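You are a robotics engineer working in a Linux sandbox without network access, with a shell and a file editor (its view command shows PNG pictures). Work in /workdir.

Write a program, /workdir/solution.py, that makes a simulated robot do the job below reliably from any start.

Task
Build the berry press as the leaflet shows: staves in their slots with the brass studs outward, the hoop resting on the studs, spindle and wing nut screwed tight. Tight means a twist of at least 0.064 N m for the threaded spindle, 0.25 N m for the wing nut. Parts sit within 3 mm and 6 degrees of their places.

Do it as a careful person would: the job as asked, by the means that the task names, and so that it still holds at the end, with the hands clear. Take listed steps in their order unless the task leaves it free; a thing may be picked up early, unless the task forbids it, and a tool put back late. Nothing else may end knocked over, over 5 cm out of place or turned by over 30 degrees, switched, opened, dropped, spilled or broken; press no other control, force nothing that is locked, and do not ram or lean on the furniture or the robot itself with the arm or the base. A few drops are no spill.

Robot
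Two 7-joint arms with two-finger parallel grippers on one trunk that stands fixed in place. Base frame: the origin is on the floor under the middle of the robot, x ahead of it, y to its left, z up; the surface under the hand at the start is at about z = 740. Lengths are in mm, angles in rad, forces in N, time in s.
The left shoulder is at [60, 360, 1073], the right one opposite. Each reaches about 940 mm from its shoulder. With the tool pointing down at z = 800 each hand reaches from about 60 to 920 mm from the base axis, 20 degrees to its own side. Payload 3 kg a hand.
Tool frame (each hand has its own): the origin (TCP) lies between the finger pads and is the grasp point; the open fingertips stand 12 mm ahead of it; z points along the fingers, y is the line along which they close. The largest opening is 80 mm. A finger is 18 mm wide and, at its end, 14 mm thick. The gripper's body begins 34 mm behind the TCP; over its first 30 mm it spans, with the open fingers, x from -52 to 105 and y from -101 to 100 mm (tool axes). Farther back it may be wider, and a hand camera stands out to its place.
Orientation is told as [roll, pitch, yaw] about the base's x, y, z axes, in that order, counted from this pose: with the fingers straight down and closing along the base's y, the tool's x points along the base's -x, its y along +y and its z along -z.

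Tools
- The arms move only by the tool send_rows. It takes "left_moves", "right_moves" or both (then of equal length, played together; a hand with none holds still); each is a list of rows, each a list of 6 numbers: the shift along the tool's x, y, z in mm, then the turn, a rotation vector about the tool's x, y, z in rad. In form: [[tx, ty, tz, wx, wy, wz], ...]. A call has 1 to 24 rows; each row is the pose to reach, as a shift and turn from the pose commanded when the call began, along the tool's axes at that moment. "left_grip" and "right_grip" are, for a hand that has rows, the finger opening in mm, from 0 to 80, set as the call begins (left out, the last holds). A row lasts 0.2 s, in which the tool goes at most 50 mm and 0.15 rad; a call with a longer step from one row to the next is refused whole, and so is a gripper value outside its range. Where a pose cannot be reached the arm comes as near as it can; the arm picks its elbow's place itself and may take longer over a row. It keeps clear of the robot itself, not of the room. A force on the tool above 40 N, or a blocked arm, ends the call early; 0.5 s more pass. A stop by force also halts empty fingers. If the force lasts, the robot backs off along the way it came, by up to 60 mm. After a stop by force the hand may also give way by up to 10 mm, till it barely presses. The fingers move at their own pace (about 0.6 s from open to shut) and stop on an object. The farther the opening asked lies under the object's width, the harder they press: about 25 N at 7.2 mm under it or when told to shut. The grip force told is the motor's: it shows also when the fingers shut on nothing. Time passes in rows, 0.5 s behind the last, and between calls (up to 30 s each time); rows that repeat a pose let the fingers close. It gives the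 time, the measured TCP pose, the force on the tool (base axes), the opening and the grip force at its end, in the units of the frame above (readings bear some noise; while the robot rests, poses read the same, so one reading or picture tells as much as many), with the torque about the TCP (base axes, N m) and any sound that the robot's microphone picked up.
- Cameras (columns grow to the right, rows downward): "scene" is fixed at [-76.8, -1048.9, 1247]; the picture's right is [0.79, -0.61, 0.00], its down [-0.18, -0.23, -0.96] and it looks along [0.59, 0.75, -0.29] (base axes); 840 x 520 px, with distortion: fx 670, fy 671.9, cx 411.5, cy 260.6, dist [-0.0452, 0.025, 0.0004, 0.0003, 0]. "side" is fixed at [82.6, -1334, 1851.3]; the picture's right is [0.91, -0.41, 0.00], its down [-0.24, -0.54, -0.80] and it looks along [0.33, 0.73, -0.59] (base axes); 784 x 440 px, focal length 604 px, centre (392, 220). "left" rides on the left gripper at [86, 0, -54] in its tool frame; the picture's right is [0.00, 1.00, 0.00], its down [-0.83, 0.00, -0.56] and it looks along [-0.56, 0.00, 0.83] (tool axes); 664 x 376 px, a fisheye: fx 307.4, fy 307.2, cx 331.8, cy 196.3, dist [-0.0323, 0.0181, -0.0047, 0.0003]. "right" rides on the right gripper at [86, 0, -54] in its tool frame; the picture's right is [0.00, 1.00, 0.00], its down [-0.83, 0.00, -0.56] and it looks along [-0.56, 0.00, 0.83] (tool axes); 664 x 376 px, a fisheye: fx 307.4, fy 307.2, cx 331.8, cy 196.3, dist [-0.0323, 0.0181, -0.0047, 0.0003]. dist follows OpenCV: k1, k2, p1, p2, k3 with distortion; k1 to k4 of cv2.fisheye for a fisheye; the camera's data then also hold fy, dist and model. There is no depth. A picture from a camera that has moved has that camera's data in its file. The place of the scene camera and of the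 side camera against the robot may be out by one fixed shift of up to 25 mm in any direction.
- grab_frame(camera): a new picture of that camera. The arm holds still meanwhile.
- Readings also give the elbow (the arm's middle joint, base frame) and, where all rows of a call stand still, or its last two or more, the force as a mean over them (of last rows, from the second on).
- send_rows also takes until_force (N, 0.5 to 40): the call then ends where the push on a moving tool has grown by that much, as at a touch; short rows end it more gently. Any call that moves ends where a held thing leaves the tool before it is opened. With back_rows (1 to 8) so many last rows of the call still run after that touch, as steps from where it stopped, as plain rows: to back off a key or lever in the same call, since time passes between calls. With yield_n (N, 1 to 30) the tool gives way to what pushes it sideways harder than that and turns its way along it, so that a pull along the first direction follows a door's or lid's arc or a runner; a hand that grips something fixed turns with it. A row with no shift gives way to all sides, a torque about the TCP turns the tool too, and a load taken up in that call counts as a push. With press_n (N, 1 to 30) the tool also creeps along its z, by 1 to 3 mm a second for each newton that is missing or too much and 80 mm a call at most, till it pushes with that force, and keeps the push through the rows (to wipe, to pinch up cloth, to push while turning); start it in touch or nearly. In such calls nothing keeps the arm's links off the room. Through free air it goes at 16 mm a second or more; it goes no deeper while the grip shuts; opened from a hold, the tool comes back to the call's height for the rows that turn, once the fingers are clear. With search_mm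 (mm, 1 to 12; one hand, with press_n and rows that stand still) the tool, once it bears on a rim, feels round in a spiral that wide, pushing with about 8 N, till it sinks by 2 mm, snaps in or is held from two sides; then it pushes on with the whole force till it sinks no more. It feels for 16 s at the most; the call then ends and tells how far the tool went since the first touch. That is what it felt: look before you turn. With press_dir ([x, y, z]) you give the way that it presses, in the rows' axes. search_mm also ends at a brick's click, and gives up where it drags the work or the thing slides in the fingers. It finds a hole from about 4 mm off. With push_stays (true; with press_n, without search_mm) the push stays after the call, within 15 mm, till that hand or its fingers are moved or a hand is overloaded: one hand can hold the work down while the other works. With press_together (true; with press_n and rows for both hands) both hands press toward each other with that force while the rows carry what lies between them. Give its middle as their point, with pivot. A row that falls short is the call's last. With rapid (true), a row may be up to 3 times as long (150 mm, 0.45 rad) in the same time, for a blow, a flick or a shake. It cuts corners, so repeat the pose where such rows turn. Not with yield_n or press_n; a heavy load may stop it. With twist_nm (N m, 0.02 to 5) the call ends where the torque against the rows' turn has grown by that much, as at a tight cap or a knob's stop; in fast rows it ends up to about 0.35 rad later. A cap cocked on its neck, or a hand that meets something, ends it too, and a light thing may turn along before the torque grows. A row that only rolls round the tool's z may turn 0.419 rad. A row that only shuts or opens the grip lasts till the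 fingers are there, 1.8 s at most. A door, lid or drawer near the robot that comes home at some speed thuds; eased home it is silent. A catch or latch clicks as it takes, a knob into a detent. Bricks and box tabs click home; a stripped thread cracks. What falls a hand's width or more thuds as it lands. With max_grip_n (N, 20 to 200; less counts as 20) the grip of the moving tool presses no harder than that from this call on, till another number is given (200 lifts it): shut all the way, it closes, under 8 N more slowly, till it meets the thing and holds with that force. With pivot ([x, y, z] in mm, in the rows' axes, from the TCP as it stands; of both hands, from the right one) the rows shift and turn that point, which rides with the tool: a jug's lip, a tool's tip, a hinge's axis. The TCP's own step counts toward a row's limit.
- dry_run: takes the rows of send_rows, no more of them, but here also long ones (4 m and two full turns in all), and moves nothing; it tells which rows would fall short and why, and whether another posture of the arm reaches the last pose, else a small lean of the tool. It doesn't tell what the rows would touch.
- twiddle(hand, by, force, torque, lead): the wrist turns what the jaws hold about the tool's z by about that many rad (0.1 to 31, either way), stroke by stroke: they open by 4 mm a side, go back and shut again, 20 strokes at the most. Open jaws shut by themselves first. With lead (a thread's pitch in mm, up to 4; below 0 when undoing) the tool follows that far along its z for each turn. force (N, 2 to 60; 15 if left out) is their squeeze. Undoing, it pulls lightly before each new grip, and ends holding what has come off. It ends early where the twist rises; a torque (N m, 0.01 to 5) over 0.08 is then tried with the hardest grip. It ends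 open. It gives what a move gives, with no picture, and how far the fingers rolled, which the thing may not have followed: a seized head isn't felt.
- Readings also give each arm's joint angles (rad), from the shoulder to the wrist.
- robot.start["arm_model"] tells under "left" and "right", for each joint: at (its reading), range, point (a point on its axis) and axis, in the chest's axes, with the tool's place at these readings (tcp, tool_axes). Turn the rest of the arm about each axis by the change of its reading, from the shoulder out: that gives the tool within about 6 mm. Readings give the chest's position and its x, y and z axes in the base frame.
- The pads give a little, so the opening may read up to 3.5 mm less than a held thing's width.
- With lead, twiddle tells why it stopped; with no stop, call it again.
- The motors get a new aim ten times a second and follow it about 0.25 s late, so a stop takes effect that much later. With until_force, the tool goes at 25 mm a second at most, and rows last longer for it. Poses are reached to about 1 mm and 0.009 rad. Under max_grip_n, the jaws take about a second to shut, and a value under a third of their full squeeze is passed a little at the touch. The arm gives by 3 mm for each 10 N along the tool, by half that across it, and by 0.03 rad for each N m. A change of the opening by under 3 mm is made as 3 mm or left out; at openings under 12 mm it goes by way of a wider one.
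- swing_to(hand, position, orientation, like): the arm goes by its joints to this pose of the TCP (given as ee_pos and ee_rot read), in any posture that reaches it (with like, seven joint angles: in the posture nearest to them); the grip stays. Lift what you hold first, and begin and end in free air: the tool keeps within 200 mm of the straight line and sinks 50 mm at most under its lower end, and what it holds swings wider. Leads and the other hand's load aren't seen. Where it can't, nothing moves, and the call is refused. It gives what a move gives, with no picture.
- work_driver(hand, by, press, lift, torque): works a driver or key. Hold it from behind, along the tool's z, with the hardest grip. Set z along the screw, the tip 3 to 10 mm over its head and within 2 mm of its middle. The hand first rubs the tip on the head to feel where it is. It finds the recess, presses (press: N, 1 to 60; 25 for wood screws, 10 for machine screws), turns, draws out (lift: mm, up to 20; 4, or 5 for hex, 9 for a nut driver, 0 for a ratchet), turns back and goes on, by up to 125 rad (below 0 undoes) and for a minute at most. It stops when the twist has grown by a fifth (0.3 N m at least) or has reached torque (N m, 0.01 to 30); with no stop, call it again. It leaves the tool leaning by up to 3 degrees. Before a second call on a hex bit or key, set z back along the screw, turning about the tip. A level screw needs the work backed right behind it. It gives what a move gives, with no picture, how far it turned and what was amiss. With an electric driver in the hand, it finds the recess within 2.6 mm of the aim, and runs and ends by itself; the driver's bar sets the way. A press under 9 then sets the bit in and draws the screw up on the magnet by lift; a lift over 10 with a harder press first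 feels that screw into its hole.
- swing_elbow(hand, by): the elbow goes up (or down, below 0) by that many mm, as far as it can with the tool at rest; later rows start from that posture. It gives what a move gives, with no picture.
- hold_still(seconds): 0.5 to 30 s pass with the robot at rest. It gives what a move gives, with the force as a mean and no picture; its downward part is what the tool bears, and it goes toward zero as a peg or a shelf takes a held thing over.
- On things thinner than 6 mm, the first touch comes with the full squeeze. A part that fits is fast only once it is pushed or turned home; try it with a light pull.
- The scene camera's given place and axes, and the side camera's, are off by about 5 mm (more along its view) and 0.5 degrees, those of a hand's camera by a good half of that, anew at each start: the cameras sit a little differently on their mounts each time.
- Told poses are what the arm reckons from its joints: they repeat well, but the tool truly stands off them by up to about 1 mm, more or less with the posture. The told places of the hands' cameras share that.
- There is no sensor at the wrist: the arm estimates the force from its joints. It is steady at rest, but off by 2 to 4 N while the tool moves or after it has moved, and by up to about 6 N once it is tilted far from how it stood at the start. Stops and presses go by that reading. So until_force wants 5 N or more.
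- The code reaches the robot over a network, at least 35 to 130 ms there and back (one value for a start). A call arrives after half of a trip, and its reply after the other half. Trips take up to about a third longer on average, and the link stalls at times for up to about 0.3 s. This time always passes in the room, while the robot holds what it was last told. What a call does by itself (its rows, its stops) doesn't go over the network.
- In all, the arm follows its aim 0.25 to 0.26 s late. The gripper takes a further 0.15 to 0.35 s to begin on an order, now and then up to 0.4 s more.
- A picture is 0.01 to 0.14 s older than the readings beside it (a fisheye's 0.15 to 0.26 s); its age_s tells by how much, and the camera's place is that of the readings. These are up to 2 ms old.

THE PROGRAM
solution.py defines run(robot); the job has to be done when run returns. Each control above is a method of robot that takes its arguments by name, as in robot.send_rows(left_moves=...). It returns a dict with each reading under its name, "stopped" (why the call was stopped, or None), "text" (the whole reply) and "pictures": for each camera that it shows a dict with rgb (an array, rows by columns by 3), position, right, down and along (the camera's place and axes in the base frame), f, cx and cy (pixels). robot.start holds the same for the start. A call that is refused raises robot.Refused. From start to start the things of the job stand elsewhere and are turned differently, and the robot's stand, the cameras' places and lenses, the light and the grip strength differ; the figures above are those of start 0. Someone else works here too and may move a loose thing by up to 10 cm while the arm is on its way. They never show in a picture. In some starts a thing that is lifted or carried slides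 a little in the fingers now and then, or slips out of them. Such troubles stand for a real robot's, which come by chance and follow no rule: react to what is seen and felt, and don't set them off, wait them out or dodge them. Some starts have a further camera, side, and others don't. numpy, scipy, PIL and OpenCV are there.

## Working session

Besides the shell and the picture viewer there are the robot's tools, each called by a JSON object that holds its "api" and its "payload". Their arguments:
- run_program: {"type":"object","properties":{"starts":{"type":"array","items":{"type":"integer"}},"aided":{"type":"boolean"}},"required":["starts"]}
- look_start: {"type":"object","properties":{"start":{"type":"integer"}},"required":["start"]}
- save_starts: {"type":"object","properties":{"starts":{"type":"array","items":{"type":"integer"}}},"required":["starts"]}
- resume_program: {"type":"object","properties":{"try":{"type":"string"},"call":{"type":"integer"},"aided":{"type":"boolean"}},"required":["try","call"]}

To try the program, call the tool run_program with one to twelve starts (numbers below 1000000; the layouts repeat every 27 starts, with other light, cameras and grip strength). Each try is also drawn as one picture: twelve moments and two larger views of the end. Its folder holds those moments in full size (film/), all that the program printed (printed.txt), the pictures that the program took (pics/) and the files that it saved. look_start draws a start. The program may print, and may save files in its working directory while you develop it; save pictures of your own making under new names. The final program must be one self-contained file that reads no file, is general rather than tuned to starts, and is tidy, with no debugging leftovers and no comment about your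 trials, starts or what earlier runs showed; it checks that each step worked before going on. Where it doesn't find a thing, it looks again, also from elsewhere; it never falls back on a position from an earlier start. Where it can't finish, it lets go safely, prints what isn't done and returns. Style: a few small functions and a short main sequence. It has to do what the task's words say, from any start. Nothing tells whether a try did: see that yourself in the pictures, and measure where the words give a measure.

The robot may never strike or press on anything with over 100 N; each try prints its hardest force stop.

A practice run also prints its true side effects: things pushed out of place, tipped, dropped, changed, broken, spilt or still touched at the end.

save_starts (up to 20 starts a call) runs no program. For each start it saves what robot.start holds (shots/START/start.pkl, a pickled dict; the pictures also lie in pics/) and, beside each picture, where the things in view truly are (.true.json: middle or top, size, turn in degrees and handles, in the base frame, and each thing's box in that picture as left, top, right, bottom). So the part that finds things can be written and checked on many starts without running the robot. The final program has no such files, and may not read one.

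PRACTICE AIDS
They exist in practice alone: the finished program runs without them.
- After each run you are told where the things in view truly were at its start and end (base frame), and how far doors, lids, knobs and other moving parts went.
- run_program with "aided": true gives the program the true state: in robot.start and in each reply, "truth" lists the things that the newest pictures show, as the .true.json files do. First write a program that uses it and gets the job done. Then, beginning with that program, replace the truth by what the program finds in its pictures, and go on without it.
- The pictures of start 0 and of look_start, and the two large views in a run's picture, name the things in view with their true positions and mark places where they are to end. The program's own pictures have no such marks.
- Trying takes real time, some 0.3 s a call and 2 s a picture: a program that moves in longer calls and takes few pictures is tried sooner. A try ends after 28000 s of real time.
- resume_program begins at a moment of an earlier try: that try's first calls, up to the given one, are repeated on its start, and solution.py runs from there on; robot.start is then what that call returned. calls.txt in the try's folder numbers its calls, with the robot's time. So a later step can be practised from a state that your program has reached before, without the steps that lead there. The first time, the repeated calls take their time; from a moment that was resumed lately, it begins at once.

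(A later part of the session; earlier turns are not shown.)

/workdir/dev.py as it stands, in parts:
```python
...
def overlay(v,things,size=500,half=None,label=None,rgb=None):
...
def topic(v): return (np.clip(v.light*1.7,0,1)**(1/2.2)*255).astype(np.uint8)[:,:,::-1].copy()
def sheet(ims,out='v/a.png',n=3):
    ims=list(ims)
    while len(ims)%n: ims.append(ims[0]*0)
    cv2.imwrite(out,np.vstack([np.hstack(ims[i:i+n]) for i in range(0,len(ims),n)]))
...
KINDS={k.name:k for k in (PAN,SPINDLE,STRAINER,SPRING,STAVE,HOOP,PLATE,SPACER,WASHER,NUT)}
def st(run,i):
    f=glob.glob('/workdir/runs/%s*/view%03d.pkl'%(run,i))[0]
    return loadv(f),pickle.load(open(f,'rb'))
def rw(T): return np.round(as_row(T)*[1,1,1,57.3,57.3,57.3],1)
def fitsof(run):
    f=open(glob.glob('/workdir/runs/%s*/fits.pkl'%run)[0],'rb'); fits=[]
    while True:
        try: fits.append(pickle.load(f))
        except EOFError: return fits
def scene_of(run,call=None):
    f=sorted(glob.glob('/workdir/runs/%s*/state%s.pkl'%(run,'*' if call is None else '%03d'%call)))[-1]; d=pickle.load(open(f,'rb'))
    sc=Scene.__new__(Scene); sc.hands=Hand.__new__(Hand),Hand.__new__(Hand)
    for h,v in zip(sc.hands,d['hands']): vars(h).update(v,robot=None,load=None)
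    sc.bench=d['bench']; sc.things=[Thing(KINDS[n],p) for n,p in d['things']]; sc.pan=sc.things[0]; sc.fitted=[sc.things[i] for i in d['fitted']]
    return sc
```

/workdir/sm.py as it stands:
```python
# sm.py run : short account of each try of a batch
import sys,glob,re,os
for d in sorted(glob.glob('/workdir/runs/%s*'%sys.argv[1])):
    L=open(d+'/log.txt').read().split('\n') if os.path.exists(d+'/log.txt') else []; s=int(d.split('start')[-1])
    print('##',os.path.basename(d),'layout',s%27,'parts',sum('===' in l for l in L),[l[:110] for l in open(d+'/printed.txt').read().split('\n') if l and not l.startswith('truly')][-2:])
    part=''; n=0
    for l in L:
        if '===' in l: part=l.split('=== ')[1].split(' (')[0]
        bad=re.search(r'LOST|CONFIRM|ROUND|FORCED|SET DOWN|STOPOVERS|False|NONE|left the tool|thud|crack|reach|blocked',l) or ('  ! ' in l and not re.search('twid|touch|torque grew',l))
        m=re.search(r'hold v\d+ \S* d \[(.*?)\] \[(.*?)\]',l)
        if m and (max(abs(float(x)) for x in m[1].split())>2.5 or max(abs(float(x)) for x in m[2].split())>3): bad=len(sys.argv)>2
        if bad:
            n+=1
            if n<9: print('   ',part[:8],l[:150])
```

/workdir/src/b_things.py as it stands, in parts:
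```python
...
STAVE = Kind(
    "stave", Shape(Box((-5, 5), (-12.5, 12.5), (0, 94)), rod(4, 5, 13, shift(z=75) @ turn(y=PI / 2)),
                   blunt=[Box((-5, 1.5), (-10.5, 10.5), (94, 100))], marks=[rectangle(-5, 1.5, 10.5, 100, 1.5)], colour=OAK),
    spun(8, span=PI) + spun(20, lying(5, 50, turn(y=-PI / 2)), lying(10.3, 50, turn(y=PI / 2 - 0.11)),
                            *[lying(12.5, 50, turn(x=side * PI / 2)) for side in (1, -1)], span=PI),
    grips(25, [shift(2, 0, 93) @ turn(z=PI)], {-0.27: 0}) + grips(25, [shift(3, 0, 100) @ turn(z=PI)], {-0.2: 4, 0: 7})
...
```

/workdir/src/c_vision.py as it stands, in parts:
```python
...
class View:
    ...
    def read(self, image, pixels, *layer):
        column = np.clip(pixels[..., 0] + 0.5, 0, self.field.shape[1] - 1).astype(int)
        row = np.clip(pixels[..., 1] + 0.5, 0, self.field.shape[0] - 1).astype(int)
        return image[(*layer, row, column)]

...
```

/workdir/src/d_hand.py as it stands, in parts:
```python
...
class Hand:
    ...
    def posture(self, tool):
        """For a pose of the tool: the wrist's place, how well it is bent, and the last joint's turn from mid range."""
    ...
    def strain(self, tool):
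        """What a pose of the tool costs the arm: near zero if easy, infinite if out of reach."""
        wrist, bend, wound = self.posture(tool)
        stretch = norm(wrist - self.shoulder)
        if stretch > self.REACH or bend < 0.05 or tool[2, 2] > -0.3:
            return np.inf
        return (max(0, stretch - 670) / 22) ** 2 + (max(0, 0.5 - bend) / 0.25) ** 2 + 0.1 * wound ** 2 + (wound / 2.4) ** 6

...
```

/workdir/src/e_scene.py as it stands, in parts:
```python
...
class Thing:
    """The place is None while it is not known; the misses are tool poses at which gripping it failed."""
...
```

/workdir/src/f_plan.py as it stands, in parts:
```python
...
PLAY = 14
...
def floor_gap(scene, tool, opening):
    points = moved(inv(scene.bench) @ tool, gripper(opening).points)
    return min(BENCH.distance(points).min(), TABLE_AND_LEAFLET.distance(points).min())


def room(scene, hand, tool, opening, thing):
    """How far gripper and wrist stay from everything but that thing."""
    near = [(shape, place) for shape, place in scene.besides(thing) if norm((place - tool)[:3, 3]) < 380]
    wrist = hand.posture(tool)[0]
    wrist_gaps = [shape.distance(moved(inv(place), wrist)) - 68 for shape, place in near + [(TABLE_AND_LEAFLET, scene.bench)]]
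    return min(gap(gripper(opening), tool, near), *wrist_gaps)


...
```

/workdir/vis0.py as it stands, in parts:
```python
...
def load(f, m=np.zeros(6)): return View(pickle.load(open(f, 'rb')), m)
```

```bash
cd /workdir && sed -i 's/if n<9/if n<int(os.environ.get("N",9))/' sm.py && N=40 python3 sm.py 039
```

```text
## 039_start220 layout 4 parts 10 ['Not finished: the stave does not stay in its place. Still to fit: 4 x stave, 1 x hoop, 1 x pressure plate, 2 x']
    stave [209 439s]   FORCED DROP stave [ 0. -0. 80.]
    stave [212 444s]   LOST
    stave [225 460s]   CONFIRM v38 stave True 0.56 0.73 [648. 211. 801.] axis [0. 0. 1.] from [646. 212. 800.]
    stave [290 568s]   FORCED DROP stave [ -6. -25. 195.]
    stave [291 569s]   ! send l  [709.2, 338.6, 1040.1] [1.2, -0.1, -2.3] 79.9 {'heard': 'thud'} 
    stave [293 572s]   LOST
    stave [305 583s]   OTHER WAY ROUND v52 0.43>0.52
    stave [305 583s]   CONFIRM v52 stave True 0.51 0.75 [716. 407. 776.] axis [ 0.16  0.99 -0.01] from [710. 367. 801.]
    stave [351 675s]   FORCED DROP stave [-1.  1. 86.]
    stave [354 679s]   LOST
    stave [366 689s]   CONFIRM v63 stave True 0.46 0.74 [650. 329. 812.] axis [-0.02 -0.45  0.89] from [650. 368. 801.]
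    stave [423 770s]   follow v76 stave False 0.15 [653.2 315.1 747.8] tilt 0 d [ 0.  0.  0.  0.  0. -0.]
    stave [435 781s]   CONFIRM v77 stave True 0.37 0.78 [649. 301. 802.] axis [-0.01 -0.34  0.94] from [649. 315. 798.]
    stave [509 866s]   lowered False height 79.0
    stave [515 877s]   ! send l F passed its limit at 40 N (the readings are from after the stop) [646.2, 265.9, 855.0] [-1.7, -1.5, 0.6] 9.9  stopped in row 3 
    stave [518 880s]   SET DOWN [649.9 320.2 755.4   0.8 -31.1 173.5]
    stave [526 890s]   follow v99 stave False 0.26 [646.6 319.3 776.9] tilt 20 d [-0.  0. -0.  0.  0. -0.]
    stave [538 901s]   CONFIRM v100 stave True 0.55 0.80 [560. 225. 749.] axis [ 0.05 -1.   -0.  ] from [643. 302. 824.]
    stave [542 936s]   follow v103 stave False 0.38 [654.9 351.1 767.1] tilt 27 d [ 0. -0.  0.  0.  0. -0.]
    stave [554 949s]   CONFIRM v104 stave True 0.48 0.79 [585. 298. 747.] axis [-0.   -1.    0.04] from [650. 329. 812.]
    stave [558 982s]   follow v107 stave False 0.42 [652.4 263.1 747.8] tilt 0 d [ 0.  0.  0.  0.  0. -0.]
    stave [570 993s]   CONFIRM v108 stave True 0.63 0.75 [656. 263. 803.] axis [0.21 0.   0.98] from [648. 263. 798.]
    stave [578 1005s]   FORCED DROP stave [ -1.  -0. 123.]
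    stave [579 1006s]   ! send l  [666.2, 263.2, 973.2] [0.7, -0.8, -2.9] 79.9 {'heard': 'thud'} 
    stave [581 1009s]   LOST
    stave [593 1019s]   OTHER WAY ROUND v112 0.38>0.39
    stave [593 1019s]   CONFIRM v112 stave True 0.66 0.82 [693. 310. 764.] axis [0.86 0.52 0.01] from [656. 263. 802.]
    stave [593 1019s] plan stave NONE
    stave [593 1019s]   STOPOVERS 1 [ 727.1  489.8  742.9  120.     0.1 -134. ] cpu 35
    stave [608 1073s]   SET DOWN [ 727.1  489.8  742.9  120.     0.1 -134. ]
    stave [608 1073s] plan stave NONE
    stave [608 1073s]   STOPOVERS 12 [677.  489.7 737.8   0.    0.   -0.9] cpu 2
    stave [624 1102s]   SET DOWN [677.  489.7 737.8   0.    0.  -60.9]
    stave [634 1122s]   ! send l  [686.3, 73.1, 1044.2] [0.6, -1.2, -3.0] 24.2 {'left hand out of reach, approached as far as the arm can': 'row 10 (row 10: joi
    stave [637 1125s]   ! send l  [685.9, 72.0, 1044.2] [0.1, -0.4, -2.5] 24.2 {'left hand out of reach, approached as far as the arm can': 'row 1 (row 1: joint
    stave [640 1127s]   ! send l  [685.9, 72.0, 1044.2] [0.2, -0.4, -2.6] 24.2 {'left hand out of reach, approached as far as the arm can': 'row 1 (row 1: joint
    stave [643 1129s]   ! send l  [685.1, 69.9, 1043.2] [2.0, -0.2, -3.0] 24.2 {'left hand out of reach, approached as far as the arm can': 'row 1 (row 1: joint
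    stave [646 1132s]   ! send l  [684.6, 68.1, 1042.8] [2.5, -0.1, -3.0] 24.2 {'left hand out of reach, approached as far as the arm can': 'row 1 (row 1: joint
    stave [649 1134s]   ! send l  [684.4, 66.7, 1042.9] [2.6, -0.5, -3.0] 24.2 {'left hand out of reach, approached as far as the arm can': 'row 1 (row 1: joint
## 039_start223 layout 7 parts 13 ['Not finished: no hand can get at the stave. Still to fit: 1 x stave, 1 x hoop, 1 x pressure plate, 2 x spacer,']
    stave [168 400s]   ! send r the held thing left the tool [688.9, 112.0, 963.5] [-0.2, 0.3, -0.6] 0.0  
    stave [169 401s]   LOST
    stave [182 419s]   CONFIRM v31 stave True 0.56 0.74 [687. 112. 801.] axis [0. 0. 1.] from [687. 112. 800.]
    stave [263 542s]   FORCED DROP stave [ -4. -25. 194.]
    stave [264 544s]   ! send r  [689.4, 93.7, 1036.5] [-0.4, 0.3, -0.1] 79.9 {'heard': 'thud'} 
    stave [266 546s]   LOST
    stave [279 564s]   OTHER WAY ROUND v47 0.35>0.41
    stave [279 564s]   CONFIRM v47 stave True 0.71 0.72 [768.  61. 755.] axis [ 0.6  -0.79 -0.13] from [687. 112. 801.]
    stave [370 735s]   ! send l the held thing left the tool [690.3, 268.7, 1003.4] [-0.2, -0.1, -2.2] 0.0  
    stave [371 737s]   LOST
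    stave [383 748s]   CONFIRM v64 stave True 0.60 0.73 [717. 268. 802.] axis [ 0.61 -0.01  0.79] from [689. 268. 801.]
    stave [444 840s]   FORCED DROP stave [ 0. -1. 49.]
    stave [447 844s]   LOST
    stave [459 855s]   CONFIRM v78 stave True 0.53 0.76 [628. 268. 801.] axis [0.01 0.   1.  ] from [629. 269. 801.]
    stave [539 986s] plan stave NONE
    stave [539 986s]   STOPOVERS 0 None cpu 0
    stave [539 986s] plan stave NONE
    stave [552 1005s]   CONFIRM v96 stave True 0.69 0.75 [767.  61. 757.] axis [ 0.6  -0.79 -0.13] from [768.  61. 755.]
    stave [552 1005s] plan stave NONE
    stave [552 1005s]   STOPOVERS 0 None cpu 0
    stave [552 1005s] plan stave NONE
    stave [566 1030s]   CONFIRM v99 stave True 0.68 0.74 [767.  61. 757.] axis [ 0.6  -0.79 -0.13] from [767.  61. 757.]
    stave [566 1030s] plan stave NONE
    stave [566 1030s]   STOPOVERS 0 None cpu 0
    stave [566 1030s] plan stave NONE
    stave [580 1055s]   CONFIRM v102 stave True 0.69 0.71 [767.  61. 757.] axis [ 0.61 -0.78 -0.14] from [767.  61. 757.]
    stave [580 1055s] plan stave NONE
    stave [580 1055s]   STOPOVERS 0 None cpu 0
    stave [580 1055s] plan stave NONE
    stave [594 1080s]   CONFIRM v105 stave True 0.69 0.73 [767.  61. 757.] axis [ 0.61 -0.78 -0.14] from [767.  61. 757.]
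    stave [594 1080s] plan stave NONE
    stave [594 1080s]   STOPOVERS 0 None cpu 0
    stave [594 1080s] plan stave NONE
    stave [608 1105s]   CONFIRM v108 stave True 0.69 0.75 [767.  61. 757.] axis [ 0.61 -0.78 -0.14] from [767.  61. 757.]
    stave [608 1105s] plan stave NONE
    stave [608 1105s]   STOPOVERS 0 None cpu 0
    stave [608 1105s] plan stave NONE
    stave [622 1131s]   CONFIRM v111 stave True 0.70 0.76 [767.  61. 757.] axis [ 0.6  -0.78 -0.14] from [767.  61. 757.]
    stave [622 1131s] plan stave NONE
## 039_start225 layout 9 parts 19 []
     [34 71s]   CONFIRM v7 spring True 0.46 0.65 [ 739. -458.  779.] axis [0. 0. 1.] from [ 746. -464.  768.]
    stave [175 404s]   FORCED DROP stave [ -0.   0. 117.]
    stave [176 406s]   ! send r  [676.6, 105.6, 960.6] [0.8, 0.2, 0.8] 80.0 {'heard': 'thud'} 
    stave [178 409s]   LOST
    stave [191 427s]   CONFIRM v34 stave True 0.52 0.73 [673. 107. 801.] axis [ 0.01 -0.    1.  ] from [674. 106. 801.]
    stave [343 678s]   FORCED DROP stave [ 0. -0. 81.]
    stave [346 682s]   LOST
    stave [359 700s]   CONFIRM v63 stave True 0.53 0.82 [614. 192. 801.] axis [ 0.01 -0.42  0.91] from [614. 209. 801.]
    stave [368 718s]   FORCED DROP stave [ -0.  -0. 149.]
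    stave [369 720s]   ! send r  [614.0, 169.9, 996.5] [0.7, -0.5, 1.1] 80.0 {'heard': 'thud'} 
    stave [371 723s]   LOST
    stave [384 741s]   CONFIRM v67 stave True 0.54 0.74 [615. 174. 773.] axis [ 0.02 -1.    0.03] from [614. 191. 802.]
    stave [513 951s] plan stave NONE
    stave [513 951s]   STOPOVERS 4 [549.5 387.2 752.2 -70.   68.2 -68.2] cpu 15
    stave [518 976s]   OTHER WAY ROUND v92 0.72>0.78
    stave [518 976s] plan stave NONE
    stave [530 992s]   OTHER WAY ROUND v93 0.76>0.79
    stave [530 992s]   CONFIRM v93 stave True 0.60 0.79 [614. 174. 775.] axis [ 0.04 -1.   -0.01] from [622. 173. 771.]
    stave [530 992s] plan stave NONE
    stave [530 992s]   STOPOVERS 3 [549.5 386.2 752.2 -70.5  67.4 -67.4] cpu 16
    stave [539 1024s]   FORCED DROP stave [-0.  0. 45.]
    stave [542 1028s]   LOST
    stave [555 1044s]   CONFIRM v97 stave True 0.57 0.77 [614. 173. 775.] axis [ 0.04 -1.   -0.01] from [615. 169. 770.]
    stave [555 1044s]   SET DOWN [643.9 408.1 752.2 -50.7 -92.5  92.5]
    stave [555 1044s] plan stave NONE
    stave [555 1044s]   STOPOVERS 3 [549.5 386.1 752.2 -70.6  67.3 -67.3] cpu 15
    stave [560 1070s]   OTHER WAY ROUND v100 0.74>0.75
    stave [560 1070s] plan stave NONE
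    stave [572 1085s]   OTHER WAY ROUND v101 0.69>0.77
    stave [572 1085s]   CONFIRM v101 stave True 0.54 0.77 [614. 173. 775.] axis [ 0.04 -1.   -0.01] from [613. 169. 770.]
    stave [572 1085s] plan stave NONE
    stave [572 1085s]   STOPOVERS 3 [549.5 386.1 752.2 -70.6  67.2 -67.2] cpu 15
    stave [588 1128s]   SET DOWN [643.8 408.2 752.2 -50.5 -92.6  92.6]
    wing nut [743 1356s] plan wing nut NONE
    wing nut [743 1356s]   STOPOVERS 11 [ 655.8 -375.3  761.4   55.7  -76.9  -55.4] cpu 10
    wing nut [762 1393s]   SET DOWN [ 654.1 -381.5  761.4   35.8  -93.7  -77.6]
## 039_start235 layout 19 parts 12 ['Not finished: the stave is nowhere to be seen. Still to fit: 2 x stave, 1 x hoop, 1 x pressure plate, 2 x spac']
     [35 72s]   CONFIRM v7 spring True 0.54 0.72 [ 761. -109.  777.] axis [0. 0. 1.] from [ 762. -109.  777.]
    stave [249 511s]   FORCED DROP stave [-15. -95. 196.]
    stave [250 512s]   ! send l  [661.0, 196.4, 1039.9] [1.6, 0.3, 0.4] 80.0 {'heard': 'thud'} 
    stave [252 515s]   LOST
    stave [264 527s]   OTHER WAY ROUND v48 0.34>0.40
    stave [264 527s]   OTHER WAY ROUND v48 0.64>0.70
    stave [264 527s]   CONFIRM v48 stave False 0.33 0.70 [683. 199. 804.] axis [0.26 0.04 0.96] from [658. 204. 807.]
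    stave [276 567s]   OTHER WAY ROUND v51 0.48>0.50
    stave [276 567s]   CONFIRM v51 stave False 0.35 0.41 [683. 199. 800.] axis [ 0.54 -0.08  0.84] from [667. 301. 801.]
    stave [314 656s]   FORCED DROP stave [ -14. -202.  195.]
    stave [315 658s]   ! send l  [596.1, 202.0, 1039.8] [0.1, 1.4, 1.3] 80.0 {'heard': 'thud, thud, thud'} 
    stave [317 661s]   LOST
    stave [329 672s]   OTHER WAY ROUND v60 0.26>0.28
    stave [329 672s]   CONFIRM v60 stave False 0.43 0.43 [552. 227. 747.] axis [ 0.08  0.95 -0.29] from [593. 204. 807.]
    stave [341 713s]   OTHER WAY ROUND v63 0.35>0.37
    stave [341 713s]   OTHER WAY ROUND v63 0.46>0.53
    stave [341 713s]   CONFIRM v63 stave False 0.37 0.53 [555. 471. 736.] axis [ 0.01 -1.   -0.06] from [605. 405. 801.]
    stave [445 892s]   follow v83 stave False 0.29 [672.2 196.4 748. ] tilt 0 d [-0.  0.  0.  0.  0. -0.]
    stave [457 903s]   CONFIRM v84 stave True 0.62 0.64 [683. 198. 804.] axis [0.26 0.02 0.97] from [668. 196. 798.]
    stave [498 968s]   OTHER WAY ROUND v93 0.32>0.40
    stave [498 968s]   CONFIRM v93 stave False 0.31 0.40 [450. -74. 851.] axis [ 0.12  0.65 -0.75] from [ 539. -130.  760.]
    stave [510 1009s]   CONFIRM v96 stave False 0.29 0.32 [517. -57. 771.] axis [ 0.33  0.54 -0.78] from [ 539. -130.  760.]
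    stave [531 1083s]   CONFIRM v101 stave False 0.36 0.51 [536. 367. 777.] axis [ 0.11  0.97 -0.22] from [539. 345. 759.]
    stave [543 1124s]   CONFIRM v104 stave False 0.37 0.48 [541. 376. 766.] axis [ 0.3   0.75 -0.59] from [539. 345. 759.]
    stave [564 1197s]   CONFIRM v109 stave False 0.37 0.40 [ 533. -537.  765.] axis [ 0.21 -0.86 -0.47] from [ 546. -471.  748.]
    stave [576 1237s]   OTHER WAY ROUND v112 0.37>0.39
    stave [576 1237s]   CONFIRM v112 stave False 0.37 0.41 [ 533. -535.  766.] axis [ 0.19 -0.88 -0.44] from [ 546. -471.  748.]
    stave [600 1326s]   OTHER WAY ROUND v118 0.37>0.39
    stave [600 1326s]   CONFIRM v118 stave False 0.27 0.39 [809. -77. 731.] axis [ 1.    0.04 -0.09] from [830. -75. 757.]
    stave [612 1367s]   OTHER WAY ROUND v121 0.26>0.31
    stave [612 1367s]   OTHER WAY ROUND v121 0.37>0.37
    stave [612 1367s]   CONFIRM v121 stave False 0.29 0.37 [814. -79. 735.] axis [ 1.   -0.01  0.07] from [830. -75. 757.]
```

```bash
cd /workdir && sed -n '/^\[4[3-9][0-9] /,/^\[640 /p' runs/039_start220/log.txt | cut -c1-220 | head -120; cat dev.py | head -60
```

```text
[435 781s]   CONFIRM v77 stave True 0.37 0.78 [649. 301. 802.] axis [-0.01 -0.34  0.94] from [649. 315. 798.]
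[435 781s] plan stave left cost 17.3 at [654. 318. 755.] lean 0.35>0.70 wound -1.1>2.6
[439 789s]   follow v80 stave True 0.65 [649.9 320.2 755.4] tilt 20 d [ 4.1 -2.4 -0.2 -0.3 -0.4 -2.4]
[442 793s]   took, opening 9.9 off [-1.1  0.  -1.3  0.   0.2  0. ]
[447 802s]   hold v81 0.05/0.06/0.73 d [ 24.4   0.9 -24.5] [-0.4  6.2  0.4]
[449 807s]   ! send l F touch [703.7, 24.9, 967.9] [2.9, -1.3, -0.7] 9.7  
[451 808s]   hold v82 0.75/0.70/0.73 d [-0.1  0.1  0.2] [-0.1 -0.2  0. ]
[453 812s]   ! send l F touch [704.8, 25.5, 945.6] [0.6, 0.5, -1.1] 9.7  
[455 813s]   hold v83 0.73/0.66/0.74 d [ 0.  -0.   0.2] [ 0.  -0.3  0. ]
[457 816s]   ! send l F touch [704.8, 24.4, 945.5] [1.8, 0.2, -1.8] 9.7  
[459 817s]   hold v84 0.75/0.68/0.72 d [-0.1 -0.   0.1] [ 0.  -0.1 -0. ]
[461 819s]   ! send l F touch [704.9, 24.9, 945.6] [2.0, -1.7, -1.2] 9.7  
[463 820s]   hold v85 0.75/0.68/0.72 d [-0.2 -0.   0. ] [ 0.  -0.1  0. ]
[465 823s]   ! send l F touch [705.3, 24.8, 945.4] [2.8, -1.2, -2.3] 9.7  
[467 824s]   hold v86 0.75/0.70/0.75 d [-0.1 -0.   0.1] [ 0.  -0.1  0. ]
[469 827s]   ! send l F touch [705.2, 25.0, 945.5] [1.8, -0.7, -2.4] 9.7  
[471 828s]   hold v87 0.75/0.69/0.68 d [-0.1 -0.   0.1] [-0. -0. -0.]
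[473 831s]   ! send l F touch [705.1, 25.2, 945.5] [1.6, -1.5, -2.0] 9.7  
[475 832s]   hold v88 0.73/0.68/0.72 d [-0.2 -0.   0.1] [ 0.  -0.2  0. ]
[477 835s]   ! send l F touch [704.5, 25.5, 945.5] [3.3, -1.1, -0.4] 9.7  
[479 836s]   hold v89 0.76/0.66/0.69 d [-0.1 -0.   0.3] [ 0.1 -0.2  0. ]
[481 839s]   ! send l F touch [705.4, 24.4, 945.1] [2.5, -0.6, 0.5] 9.7  
[483 840s]   hold v90 0.74/0.66/0.72 d [-0.3 -0.   0. ] [-0.  -0.1 -0. ]
[485 842s]   ! send l F touch [705.0, 24.9, 945.3] [2.8, -1.7, -0.1] 9.7  
[487 843s]   hold v91 0.77/0.68/0.68 d [-0.1 -0.   0.2] [ 0.1 -0.2  0.1]
[489 846s]   ! send l F touch [705.5, 25.7, 945.5] [4.0, -1.2, -0.9] 9.7  
[491 847s]   hold v92 0.76/0.67/0.68 d [-0.3 -0.   0.1] [ 0.  -0.2 -0. ]
[493 850s]   ! send l F touch [704.8, 24.6, 945.4] [4.4, -0.6, -0.6] 9.7  
[495 851s]   hold v93 0.75/0.66/0.68 d [-0.1 -0.   0.2] [-0.  -0.1 -0. ]
[497 854s]   ! send l F touch [705.1, 24.7, 945.6] [3.2, -1.9, 0.0] 9.7  
[499 855s]   hold v94 0.74/0.66/0.68 d [-0.1 -0.   0.1] [-0.  -0.1 -0. ]
[501 858s]   ! send l F touch [704.5, 25.4, 945.2] [3.6, -1.7, 1.0] 9.7  
[503 859s]   hold v95 0.76/0.68/0.66 d [-0.1 -0.  -0. ] [ 0.  -0.1  0. ]
[505 862s]   ! send l F touch [704.7, 25.2, 945.0] [1.9, -1.3, 0.2] 9.7  
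[507 863s]   hold v96 0.73/0.65/0.70 d [-0.1 -0.  -0. ] [ 0. -0. -0.]
[509 866s]   ! send l F touch [705.3, 25.0, 945.0] [1.6, -1.3, -0.9] 9.7  
[509 866s]   lowered False height 79.0
[514 875s]   hold v97 0.68/0.58/0.60 d [ 0.  -0.   0.4] [ 0. -0. -0.]
[515 877s]   ! send l F passed its limit at 40 N (the readings are from after the stop) [646.2, 265.9, 855.0] [-1.7, -1.5, 0.6] 9.9  stopped in row 3 (left hand): the force on the tool passed its limit at 40 N (the readi
[516 878s]   ! send l F touch [646.2, 266.1, 855.0] [-1.0, -1.5, -1.4] 9.9  
[518 880s]   SET DOWN [649.9 320.2 755.4   0.8 -31.1 173.5]
[522 885s] pan [656.6  53.2 740.4   0.    0.  178.9]
[522 885s] plan stave left cost 13.4 at [647. 319. 777.] lean 0.39>0.20 wound 1.3>-2.8
[526 890s]   follow v99 stave False 0.26 [646.6 319.3 776.9] tilt 20 d [-0.  0. -0.  0.  0. -0.]
[538 901s]   CONFIRM v100 stave True 0.55 0.80 [560. 225. 749.] axis [ 0.05 -1.   -0.  ] from [643. 302. 824.]
[538 901s] plan stave left cost 16.1 at [655. 351. 767.] lean 0.23>0.70 wound -1.0>2.6
[542 936s]   follow v103 stave False 0.38 [654.9 351.1 767.1] tilt 27 d [ 0. -0.  0.  0.  0. -0.]
[554 949s]   CONFIRM v104 stave True 0.48 0.79 [585. 298. 747.] axis [-0.   -1.    0.04] from [650. 329. 812.]
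[554 949s] plan stave left cost 10.4 at [652. 263. 748.] lean 0.20>0.20 wound 1.0>-2.8
[558 982s]   follow v107 stave False 0.42 [652.4 263.1 747.8] tilt 0 d [ 0.  0.  0.  0.  0. -0.]
[570 993s]   CONFIRM v108 stave True 0.63 0.75 [656. 263. 803.] axis [0.21 0.   0.98] from [648. 263. 798.]
[570 993s] plan stave left cost 10.4 at [649. 263. 753.] lean 0.01>0.20 wound 0.9>-2.8
[574 999s]   follow v111 stave True 0.74 [649.5 263.6 752.4] tilt 12 d [-0.5 -0.2 -0.4 -0.1  0.2  0.4]
[577 1004s]   took, opening 24.2 off [-0.7  0.  -0.4  0.   0.3  0. ]
[578 1005s]   FORCED DROP stave [ -1.  -0. 123.]
[579 1006s]   ! send l  [666.2, 263.2, 973.2] [0.7, -0.8, -2.9] 79.9 {'heard': 'thud'} 
[580 1008s]   lowered True height 100.5
[581 1009s]   LOST
[593 1019s]   OTHER WAY ROUND v112 0.38>0.39
[593 1019s]   CONFIRM v112 stave True 0.66 0.82 [693. 310. 764.] axis [0.86 0.52 0.01] from [656. 263. 802.]
[593 1019s] plan stave NONE
[593 1019s]   STOPOVERS 1 [ 727.1  489.8  742.9  120.     0.1 -134. ] cpu 35
[593 1019s] plan stave left cost 15.7 at [650. 284. 767.] lean 0.01>0.11 wound -1.7>0.6
[597 1056s]   follow v115 stave True 0.79 [649.4 284.2 766.7] tilt 90 d [ 0.5  0.3 -0.3  0.3  0.1 -1. ]
[600 1060s]   took, opening 24.2 off [ 0.1  0.   0.8  0.  -0.3  0. ]
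[604 1068s]   hold v116 0.61/0.62/0.65 d [-0.   0.3 -1.8] [ 0.1 -0.8 -0.1]
[606 1071s]   ! send l F touch [678.1, 490.0, 757.6] [-0.5, 0.2, 0.2] 24.2  
[608 1073s]   SET DOWN [ 727.1  489.8  742.9  120.     0.1 -134. ]
[608 1073s] plan stave NONE
[608 1073s]   STOPOVERS 12 [677.  489.7 737.8   0.    0.   -0.9] cpu 2
[608 1073s] plan stave left cost 21.4 at [727. 490. 746.] lean 0.46>1.00 wound 3.1>-1.5
[613 1085s]   follow v117 stave True 0.87 [726.1 489.7 744.5] tilt 84 d [ 1.2  0.5  0.8  0.  -0.   0.5]
[616 1089s]   took, opening 24.2 off [0.  0.  2.6 0.  0.1 0. ]
[620 1097s]   hold v118 0.74/0.57/0.75 d [ 0.7 -0.2 -2.4] [ 0.2  0.3 -0.3]
[622 1100s]   ! send l F touch [673.8, 496.7, 830.1] [0.6, -0.4, -0.5] 24.2  
[624 1102s]   SET DOWN [677.  489.7 737.8   0.    0.  -60.9]
[624 1102s] plan stave left cost 14.9 at [678. 489. 741.] lean 0.20>0.20 wound 2.8>-2.8
[629 1112s]   follow v119 stave True 0.60 [678.5 487.9 741.5] tilt 0 d [ 1.3 -0.6  0.1  0.  -0.  -0.9]
[632 1116s]   took, opening 24.2 off [ 0.2  0.   0.1 -0.   0.   0. ]
[634 1122s]   ! send l  [686.3, 73.1, 1044.2] [0.6, -1.2, -3.0] 24.2 {'left hand out of reach, approached as far as the arm can': 'row 10 (row 10: joint 7 at its end (1 is at the shoulder); short by 20.0 mm and 0.0 rad)'
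[636 1123s]   hold v120 0.73/0.55/0.75 d [-0.2  0.5 -0.2] [-0.1 -0.6  0.1]
[636 1123s]   follow v120 pan True 0.93 [655.7  54.  739.1] tilt 0 d [ 0.9 -0.7 -1.3  0.   0.   0. ]
[637 1125s]   ! send l  [685.9, 72.0, 1044.2] [0.1, -0.4, -2.5] 24.2 {'left hand out of reach, approached as far as the arm can': 'row 1 (row 1: joint 7 at its end (1 is at the shoulder); short by 30.0 mm and 0.017 rad)'
[639 1126s]   hold v121 0.74/0.58/0.73 d [-0.4  0.1 -0.1] [-0.1 -0.4  0. ]
[640 1127s]   ! send l  [685.9, 72.0, 1044.2] [0.2, -0.4, -2.6] 24.2 {'left hand out of reach, approached as far as the arm can': 'row 1 (row 1: joint 7 at its end (1 is at the shoulder); short by 31.0 mm and 0.017 rad)'
import glob,pickle,json,time,sys
exec(open('/workdir/src/a_geometry.py').read())
import os
for _f in ('b_things','c_vision','d_hand','e_scene','f_plan','g_work'):
    if os.path.exists(f'/workdir/src/{_f}.py'): exec(compile(open(f'/workdir/src/{_f}.py').read(),_f,'exec'))
np.set_printoptions(precision=3,suppress=True,linewidth=170)
def toolof(rep,side):
    T=np.eye(4); T[:3,:3]=Rotation.from_euler('xyz',rep[side+'_ee_rot']).as_matrix()@np.diag([-1.,1,-1]); T[:3,3]=rep[side+'_ee_pos']; return T
def camof(p):
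    T=np.eye(4); u,_,vt=np.linalg.svd(np.array([p['right'],p['down'],p['along']],float).T); T[:3,:3]=u@vt; T[:3,3]=p['position']; return T
def overlay(v,things,size=500,half=None,label=None,rgb=None):
    uv=np.vstack([v.pixels(moved(inv(v.camera)@T,v.visible(s,inv(v.camera)@T)[:,0])) for s,T in things]+[np.zeros((0,2))])
    if not len(uv): uv=np.array([[332.,188]])
    c=(uv.min(0)+uv.max(0))/2; half=half or max((uv.max(0)-uv.min(0)).max()/2+12,25); sc=size/2/half
    M=np.array([[-sc,0,size/2+sc*c[0]],[0,-sc,size/2+sc*c[1]]])
    im=cv2.warpAffine(topic(v),M,(size,size),flags=cv2.INTER_CUBIC)
    for p in uv@M[:,:2].T+M[:,2]: cv2.circle(im,(int(p[0]*16),int(p[1]*16)),14,(0,255,0),-1,cv2.LINE_AA,4)
    if label: cv2.putText(im,label,(4,16),0,.5,(0,0,0),3); cv2.putText(im,label,(4,16),0,.5,(0,255,255),1)
    return im
def topic(v): return (np.clip(v.light*1.7,0,1)**(1/2.2)*255).astype(np.uint8)[:,:,::-1].copy()
def sheet(ims,out='v/a.png',n=3):
    ims=list(ims)
    while len(ims)%n: ims.append(ims[0]*0)
    cv2.imwrite(out,np.vstack([np.hstack(ims[i:i+n]) for i in range(0,len(ims),n)]))
def loadv(f,mount=None):
    d=pickle.load(open(f,'rb')); p=d['picture']; p['rgb']=cv2.imdecode(p['rgb'],1)
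    v=View(p,d['tool'],d['opening'],d['mount'] if mount is None else mount,d.get('tint',np.ones(3))); v.pic=p; v.mount=d['mount']; return v
def truth(s):
    T={}
    for f in glob.glob(f'/workdir/shots/{s%27}/pics/*.true.json'):
        for t in json.load(open(f))['things']: T[(t['name'],tuple(t['centre']))]=t
    return list(T.values())
RUNS={55:'runs/015_start55',**{s:f'runs/016_start{s}' for s in (57,60,61,70,73)}}
def refv(s,i):
    M={(a,b):m for a,b,m in pickle.load(open('/workdir/G.pkl','rb'))[1]}
    return loadv(RUNS[s]+'/view%03d.pkl'%i,M[(s,4 if i<10 else 15)])
def ortho(v,x0,x1,y0,y1,z,res=.5,grid=50):
    X,Y=np.meshgrid(np.arange(x1,x0,-res),np.arange(y1,y0,-res),indexing='ij'); P=np.stack([X,Y,X*0+z],-1)
    uv=v.pixels(moved(inv(v.camera),P)).astype(np.float32); im=cv2.remap(topic(v),uv,None,cv2.INTER_CUBIC)
    for x in range(x0//grid*grid,x1,grid):
        r=int((x1-x)/res); cv2.putText(im,str(x),(0,r),0,.45,(255,255,0),1)
        for y in range(y0//grid*grid,y1,grid): cv2.drawMarker(im,(int((y1-y)/res),r),(255,255,0),0,7)
    for y in range(y0//grid*grid,y1,grid): cv2.putText(im,str(y),(int((y1-y)/res),12),0,.45,(255,255,0),1)
    return im
KINDS={k.name:k for k in (PAN,SPINDLE,STRAINER,SPRING,STAVE,HOOP,PLATE,SPACER,WASHER,NUT)}
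def st(run,i):
    f=glob.glob('/workdir/runs/%s*/view%03d.pkl'%(run,i))[0]
    return loadv(f),pickle.load(open(f,'rb'))
def rw(T): return np.round(as_row(T)*[1,1,1,57.3,57.3,57.3],1)
def fitsof(run):
    f=open(glob.glob('/workdir/runs/%s*/fits.pkl'%run)[0],'rb'); fits=[]
    while True:
        try: fits.append(pickle.load(f))
        except EOFError: return fits
def scene_of(run,call=None):
    f=sorted(glob.glob('/workdir/runs/%s*/state%s.pkl'%(run,'*' if call is None else '%03d'%call)))[-1]; d=pickle.load(open(f,'rb'))
    sc=Scene.__new__(Scene); sc.hands=Hand.__new__(Hand),Hand.__new__(Hand)
    for h,v in zip(sc.hands,d['hands']): vars(h).update(v,robot=None,load=None)
    sc.bench=d['bench']; sc.things=[Thing(KINDS[n],p) for n,p in d['things']]; sc.pan=sc.things[0]; sc.fitted=[sc.things[i] for i in d['fitted']]
    return sc
```

```bash
cd /workdir && cat > t53.py <<'E'
exec(open('dev.py').read())
run=sys.argv[1]; F=fitsof(run); ims=[]
for i in map(int,sys.argv[2:]):
    v,d=st(run,i); fs=[f for f in F if f[0]==i]
    fs=[max(fs,key=lambda f:f[3])] if fs else []
    im=overlay(v,[(KINDS[f[1]].shape,f[2]) for f in fs],size=450,half=130,label='v%d %s'%(i,[(f[1],round(f[3],2)) for f in fs]))
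    ims.append(im)
sheet(ims)
E
python3 t53.py 039_start220 77 80 81 82 83 97; python3 - <<'E'
exec(open('/workdir/dev.py').read())
for i in (63,77,80,81,83,97,99):
    v,d=st('039_start220',i)
    print(i,[(np.round(t.get('centre',t.get('middle'))).astype(int).tolist()) for t in d['truth'] if 'stave' in t['name']])
print(d['truth'][1])
E
```

```text
63 [[708, 36, 824], [648, 329, 812], [648, 301, 801], [648, 263, 800], [655, -2, 824], [603, 37, 824], [716, 407, 774], [689, 97, 824], [708, 263, 800], [707, 211, 800]]
77 [[708, 36, 824], [648, 329, 812], [648, 301, 801], [648, 263, 800], [655, -2, 824], [603, 38, 824], [716, 407, 774], [689, 97, 824], [625, 99, 824], [623, 10, 824]]
80 [[708, 36, 824], [648, 329, 812], [648, 301, 801], [648, 263, 800], [655, -2, 824], [603, 38, 824], [716, 407, 774], [689, 97, 824], [625, 99, 824], [623, 10, 824]]
81 [[708, 36, 824], [663, -6, 995], [688, 11, 995], [646, 264, 800], [655, -2, 824], [603, 38, 824], [714, 406, 774], [689, 97, 824], [625, 99, 824], [623, 10, 824]]
83 [[706, 37, 824], [690, 10, 899], [714, 27, 903], [646, 264, 800], [655, -2, 824], [603, 38, 824], [714, 406, 774], [689, 97, 824], [625, 99, 824], [623, 10, 824]]
97 [[706, 37, 824], [643, 303, 838], [641, 273, 830], [655, 263, 801], [655, -2, 824], [603, 38, 824], [714, 406, 774], [689, 97, 824], [625, 99, 824], [623, 10, 824]]
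99 [[706, 37, 824], [584, 298, 749], [559, 225, 749], [655, 263, 801], [655, -2, 824], [603, 38, 824], [714, 406, 774], [689, 97, 824], [625, 99, 824], [623, 10, 824]]
{'name': 'oak stave', 'centre': [706.0, 37.0, 824.0], 'size': [25.0, 18.0, 100.0], 'yaw': 71.0, 'tilt': 3, 'foot_top_z': [774.0, 875.0]}
```

View /workdir/v/a.png

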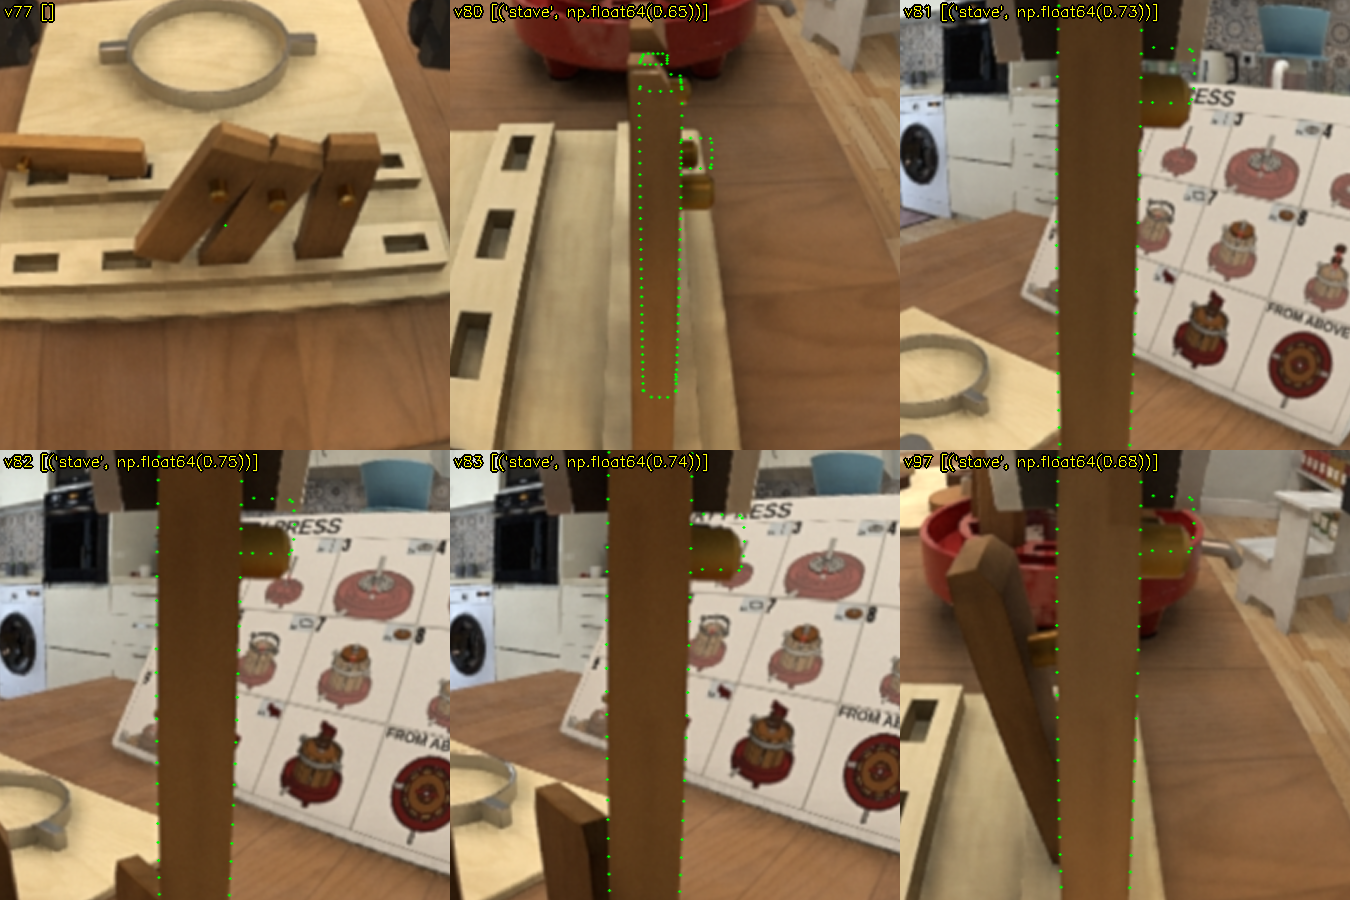

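```bash
cd /workdir && grep -A9 -E "took, opening (9|10)\.[0-9] " runs/039_start22[35]/log.txt runs/039_start235/log.txt -h | cut -c1-150 | head -70; python3 - <<'E'
import pickle,glob
d=pickle.load(open('/workdir/shots/0/start.pkl','rb'))
for j in d['arm_model']['left']['joints'] if 'joints' in d['arm_model']['left'] else [d['arm_model']['left']]: print(j)
E
grep -h "^.*plan stave .* cost" runs/035*/log.txt | sed 's/.*wound//' | awk -F'>' '{printf "%.1f\n",$2}' | sort -n | uniq -c | tr '\n' ' '
```

```text
[538 1023s]   took, opening 10.0 off [-4.8  0.   3.   0.  -0.2 -0. ]
[539 1024s]   FORCED DROP stave [-0.  0. 45.]
[542 1028s]   LOST
[555 1044s]   CONFIRM v97 stave True 0.57 0.77 [614. 173. 775.] axis [ 0.04 -1.   -0.01] from [615. 169. 770.]
[555 1044s]   SET DOWN [643.9 408.1 752.2 -50.7 -92.5  92.5]
[555 1044s] plan stave NONE
[555 1044s]   STOPOVERS 3 [549.5 386.1 752.2 -70.6  67.3 -67.3] cpu 15
[555 1044s] plan stave left cost 11.1 at [616. 224. 775.] lean 0.86>0.87 wound 1.6>1.2
[560 1070s]   OTHER WAY ROUND v100 0.74>0.75
[560 1070s]   follow v100 stave True 0.74 [619.1 119.2 770. ] tilt 90 d [   1.4    3.9  104.4 -179.5    4.4    1. ]
--
[580 1116s]   took, opening 10.0 off [-3.2  0.   2.6  0.   0.1 -0. ]
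[584 1122s]   hold v105 0.74/0.55/0.81 d [ 0.5  0.3 -0.8] [ 0.1 -0.2  0. ]
[588 1128s]   SET DOWN [643.8 408.2 752.2 -50.5 -92.6  92.6]
[588 1128s] plan stave left cost 16.7 at [643. 409. 751.] lean 0.56>1.00 wound -0.3>-1.4
[593 1139s]   follow v106 stave True 0.82 [644.4 408.4 750.8] tilt 91 d [-1.  -0.1 -0.9 -1.   0.2 -0.7]
[596 1144s]   took, opening 9.8 off [-0.5 -0.   3.9 -0.  -0.2 -0. ]
[600 1151s]   hold v107 0.48/0.58/0.69 d [ 0.8  0.6 -4.5] [-0.1  1.7  0.3]
[604 1160s]   hold v108 0.65/0.61/0.56 d [ 0.1  0.1 -0.1] [ 0.  -0.1  0.2]
[604 1160s]   lowest 18.2 of 18.2
[609 1168s]   steer miss [0.08 0.03 0.09] rot [ 0.1  0.2 -0.2]
[612 1170s]   hold v109 0.67/0.61/0.63 d [ 0.   0.1 -0.2] [0.  0.1 0.1]
[612 1170s]   lowered True height 18.4
[616 1176s]   INSPECT v110 True 0.83/0.81
[616 1176s] === hoop (cpu 151 wall 1888)
[616 1176s] plan hoop left cost 0.3 at [800. 210. 749.] lean 0.00>0.00 wound -0.7>-0.3
{'at': [0.17959, -0.03508, 0.09512, 2.28132, 0.00401, 0.89553, 0.27122], 'range': [[-2.86234, 2.86234], [-1.72788, 1.72788], [-2.86234, 2.86234], [0.10472, 3.03687], [-2.86234, 2.86234], [-0.57596, 3.12414], [-3.64774, 2.07694]], 'point': [[60.0, 360.0, 0.0], [60.0, 360.0, 0.0], [49.1, 362.0, 315.8], [128.4, 339.6, 318.7], [466.7, 244.9, 143.0], [466.7, 244.9, 143.0], [551.4, 221.3, 36.0]], 'axis': [[0.0, 0.0, -1.0], [0.1787, 0.9839, 0.0], [0.0346, -0.0063, -0.9994], [0.2713, 0.9625, 0.0033], [-0.7517, 0.2097, 0.6252], [0.2688, 0.9632, 0.0002], [0.0001, -0.0002, 1.0]], 'slides': [False, False, False, False, False, False, False], 'tcp': [551.4, 221.3, -64.0], 'tool_axes': [[-1.0, 0.0009, 0.0001], [0.0009, 1.0, 0.0002], [-0.0001, 0.0002, -1.0]]}
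      1 -2.5       1 -2.3       1 -2.2       1 -2.0       1 -1.8       1 -1.7       8 -1.6       1 -1.5       2 -1.4       2 -1.3       2 -1.2       4 -1.1       6 -1.0       1 -0.7       5 -0.6       2 -0.5       5 -0.4       2 -0.3       2 -0.2       3 -0.1       1 -0.0       1 0.0       1 0.1       2 0.2       3 0.3       7 0.4       3 0.5       3 0.7       1 0.9       3 1.0       9 1.2       1 1.3       1 1.5       1 1.6       4 1.7       2 1.8       2 1.9       1 2.1       1 2.3       1 2.4       1 2.5       1 2.6 
```

```bash
cd /workdir && grep -n -E "^ *(63[0-9]|62[5-9])\b" runs/039_start220/calls.txt | cut -c1-260 | head -20; grep -h "out of reach" runs/03[0-9]*/log.txt | cut -c1-60 | wc -l;  grep -l "out of reach" runs/03[0-9]*/log.txt
```

```text
625:625 1103.5 s send_rows
626:626 1108.9 s send_rows
627:627 1111.4 s send_rows
628:628 1112.4 s hold_still
629:629 1112.5 s grab_frame
630:630 1113.4 s send_rows
631:631 1115.4 s send_rows
632:632 1116.5 s send_rows
633:633 1118.1 s send_rows
634:634 1121.7 s send_rows
635:635 1122.8 s hold_still
636:636 1122.8 s grab_frame
637:637 1124.7 s send_rows
638:638 1125.8 s hold_still
639:639 1125.8 s grab_frame
85
runs/039_start220/log.txt
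```

```bash
cd /workdir && cat t40.py | head -30; cat > t54.py <<'E'
exec(open('dev.py').read())
def scene_v(run,i):
    v,d=st(run,i); sc=scene_of(run); sc.things=[Thing(KINDS[n],p) for n,p,f in d['things']]; sc.pan=sc.things[0]; sc.fitted=[t for t,x in zip(sc.things,d['things']) if x[2]]
    return sc,v,d
if __name__=='__main__':
    sc=scene_of('039_start223'); v,d=st('039_start223',96); cv2.imwrite('v/a.png',cv2.resize(topic(v)[::-1,::-1],None,fx=1.5,fy=1.5))
    t=[t for t in sc.things if t.kind is STAVE and t not in sc.fitted][0]; print(rw(t.place),t.place[:3,:3])
    for h in sc.hands:
        for g in STAVE.grips:
            tool=t.place@g.tool
            if tool[2,2]<-.3: print(h.side,g.width,g.cost,np.round(tool[:3,3]),np.round(tool[:3,2],2),'strain %.1f floor %.1f room %.1f'%(h.strain(tool),floor_gap(sc,tool,g.width+PLAY),room(sc,h,tool,g.width+PLAY,t)), np.round(norm(h.posture(tool)[0]-h.shoulder)))
E
python3 t54.py
```

```text
from dev import *
def scene_at(d,drop=None):
    sc=Scene.__new__(Scene); sc.bench=d['bench']; sc.things=[Thing(KINDS[n],p) for n,p,f in d['things']]; sc.pan=sc.things[0]; sc.fitted=[t for t,(n,p,f) in zip(sc.things,d['things']) if f]; return sc
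if __name__=='__main__':
  for run,rng in (('035_start146',range(17,30)),('035_start151',range(39,50)),('034_start124',range(56,66))):
    for i in rng:
        try: v,d=st(run,i)
        except IndexError: continue
        print(run,i,np.round(moved(inv(d['bench']),v.camera[:3,3])),[ (k,n) for k,(n,p,f) in enumerate(d['things']) if p is None])
[738.3 100.6 757.5 101.9 -56.1  93.5] [[ 0.007 -0.797  0.604]
 [-0.157 -0.597 -0.787]
 [ 0.988 -0.089 -0.13 ]]
left 25 12 [791.  30. 754.] [-0.55  0.78 -0.31] strain inf floor -22.0 room 5.6 954.0
left 25 11 [791.  30. 754.] [-0.43  0.66 -0.62] strain inf floor -1.4 room -0.9 891.0
left 25 12 [791.  30. 754.] [-0.33  0.56 -0.76] strain inf floor -1.8 room -4.7 851.0
left 25 12 [746.  90. 764.] [ 0.54 -0.64 -0.55] strain 1.0 floor -4.9 room -11.2 575.0
left 25 11 [746.  90. 764.] [ 0.42 -0.44 -0.8 ] strain 2.4 floor -1.5 room -13.0 582.0
left 25 12 [746.  90. 764.] [ 0.32 -0.29 -0.9 ] strain 5.0 floor -1.4 room -11.1 594.0
left 25 14 [768.  60. 758.] [-0.23  0.43 -0.87] strain inf floor -2.2 room -12.1 776.0
left 25 14 [768.  60. 758.] [-0.01  0.16 -0.99] strain 2.4 floor -0.1 room -12.3 704.0
left 25 14 [768.  60. 758.] [ 0.21 -0.14 -0.97] strain 4.3 floor -2.2 room -18.5 647.0
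left 25 14 [768.  60. 758.] [-0.01  0.16 -0.99] strain 5.9 floor -0.1 room -12.3 704.0
right 25 12 [791.  30. 754.] [-0.55  0.78 -0.31] strain inf floor -22.0 room 5.6 826.0
right 25 11 [791.  30. 754.] [-0.43  0.66 -0.62] strain inf floor -1.4 room -0.9 791.0
right 25 12 [791.  30. 754.] [-0.33  0.56 -0.76] strain inf floor -1.8 room -4.7 773.0
right 25 12 [746.  90. 764.] [ 0.54 -0.64 -0.55] strain inf floor -4.9 room -11.2 753.0
right 25 11 [746.  90. 764.] [ 0.42 -0.44 -0.8 ] strain inf floor -1.5 room -13.0 733.0
right 25 12 [746.  90. 764.] [ 0.32 -0.29 -0.9 ] strain inf floor -1.4 room -11.1 726.0
right 25 14 [768.  60. 758.] [-0.23  0.43 -0.87] strain inf floor -2.2 room -12.1 748.0
right 25 14 [768.  60. 758.] [-0.01  0.16 -0.99] strain inf floor -0.1 room -13.9 731.0
right 25 14 [768.  60. 758.] [ 0.21 -0.14 -0.97] strain inf floor -2.2 room -18.5 725.0
right 25 14 [768.  60. 758.] [-0.01  0.16 -0.99] strain inf floor -0.1 room -13.9 731.0
```

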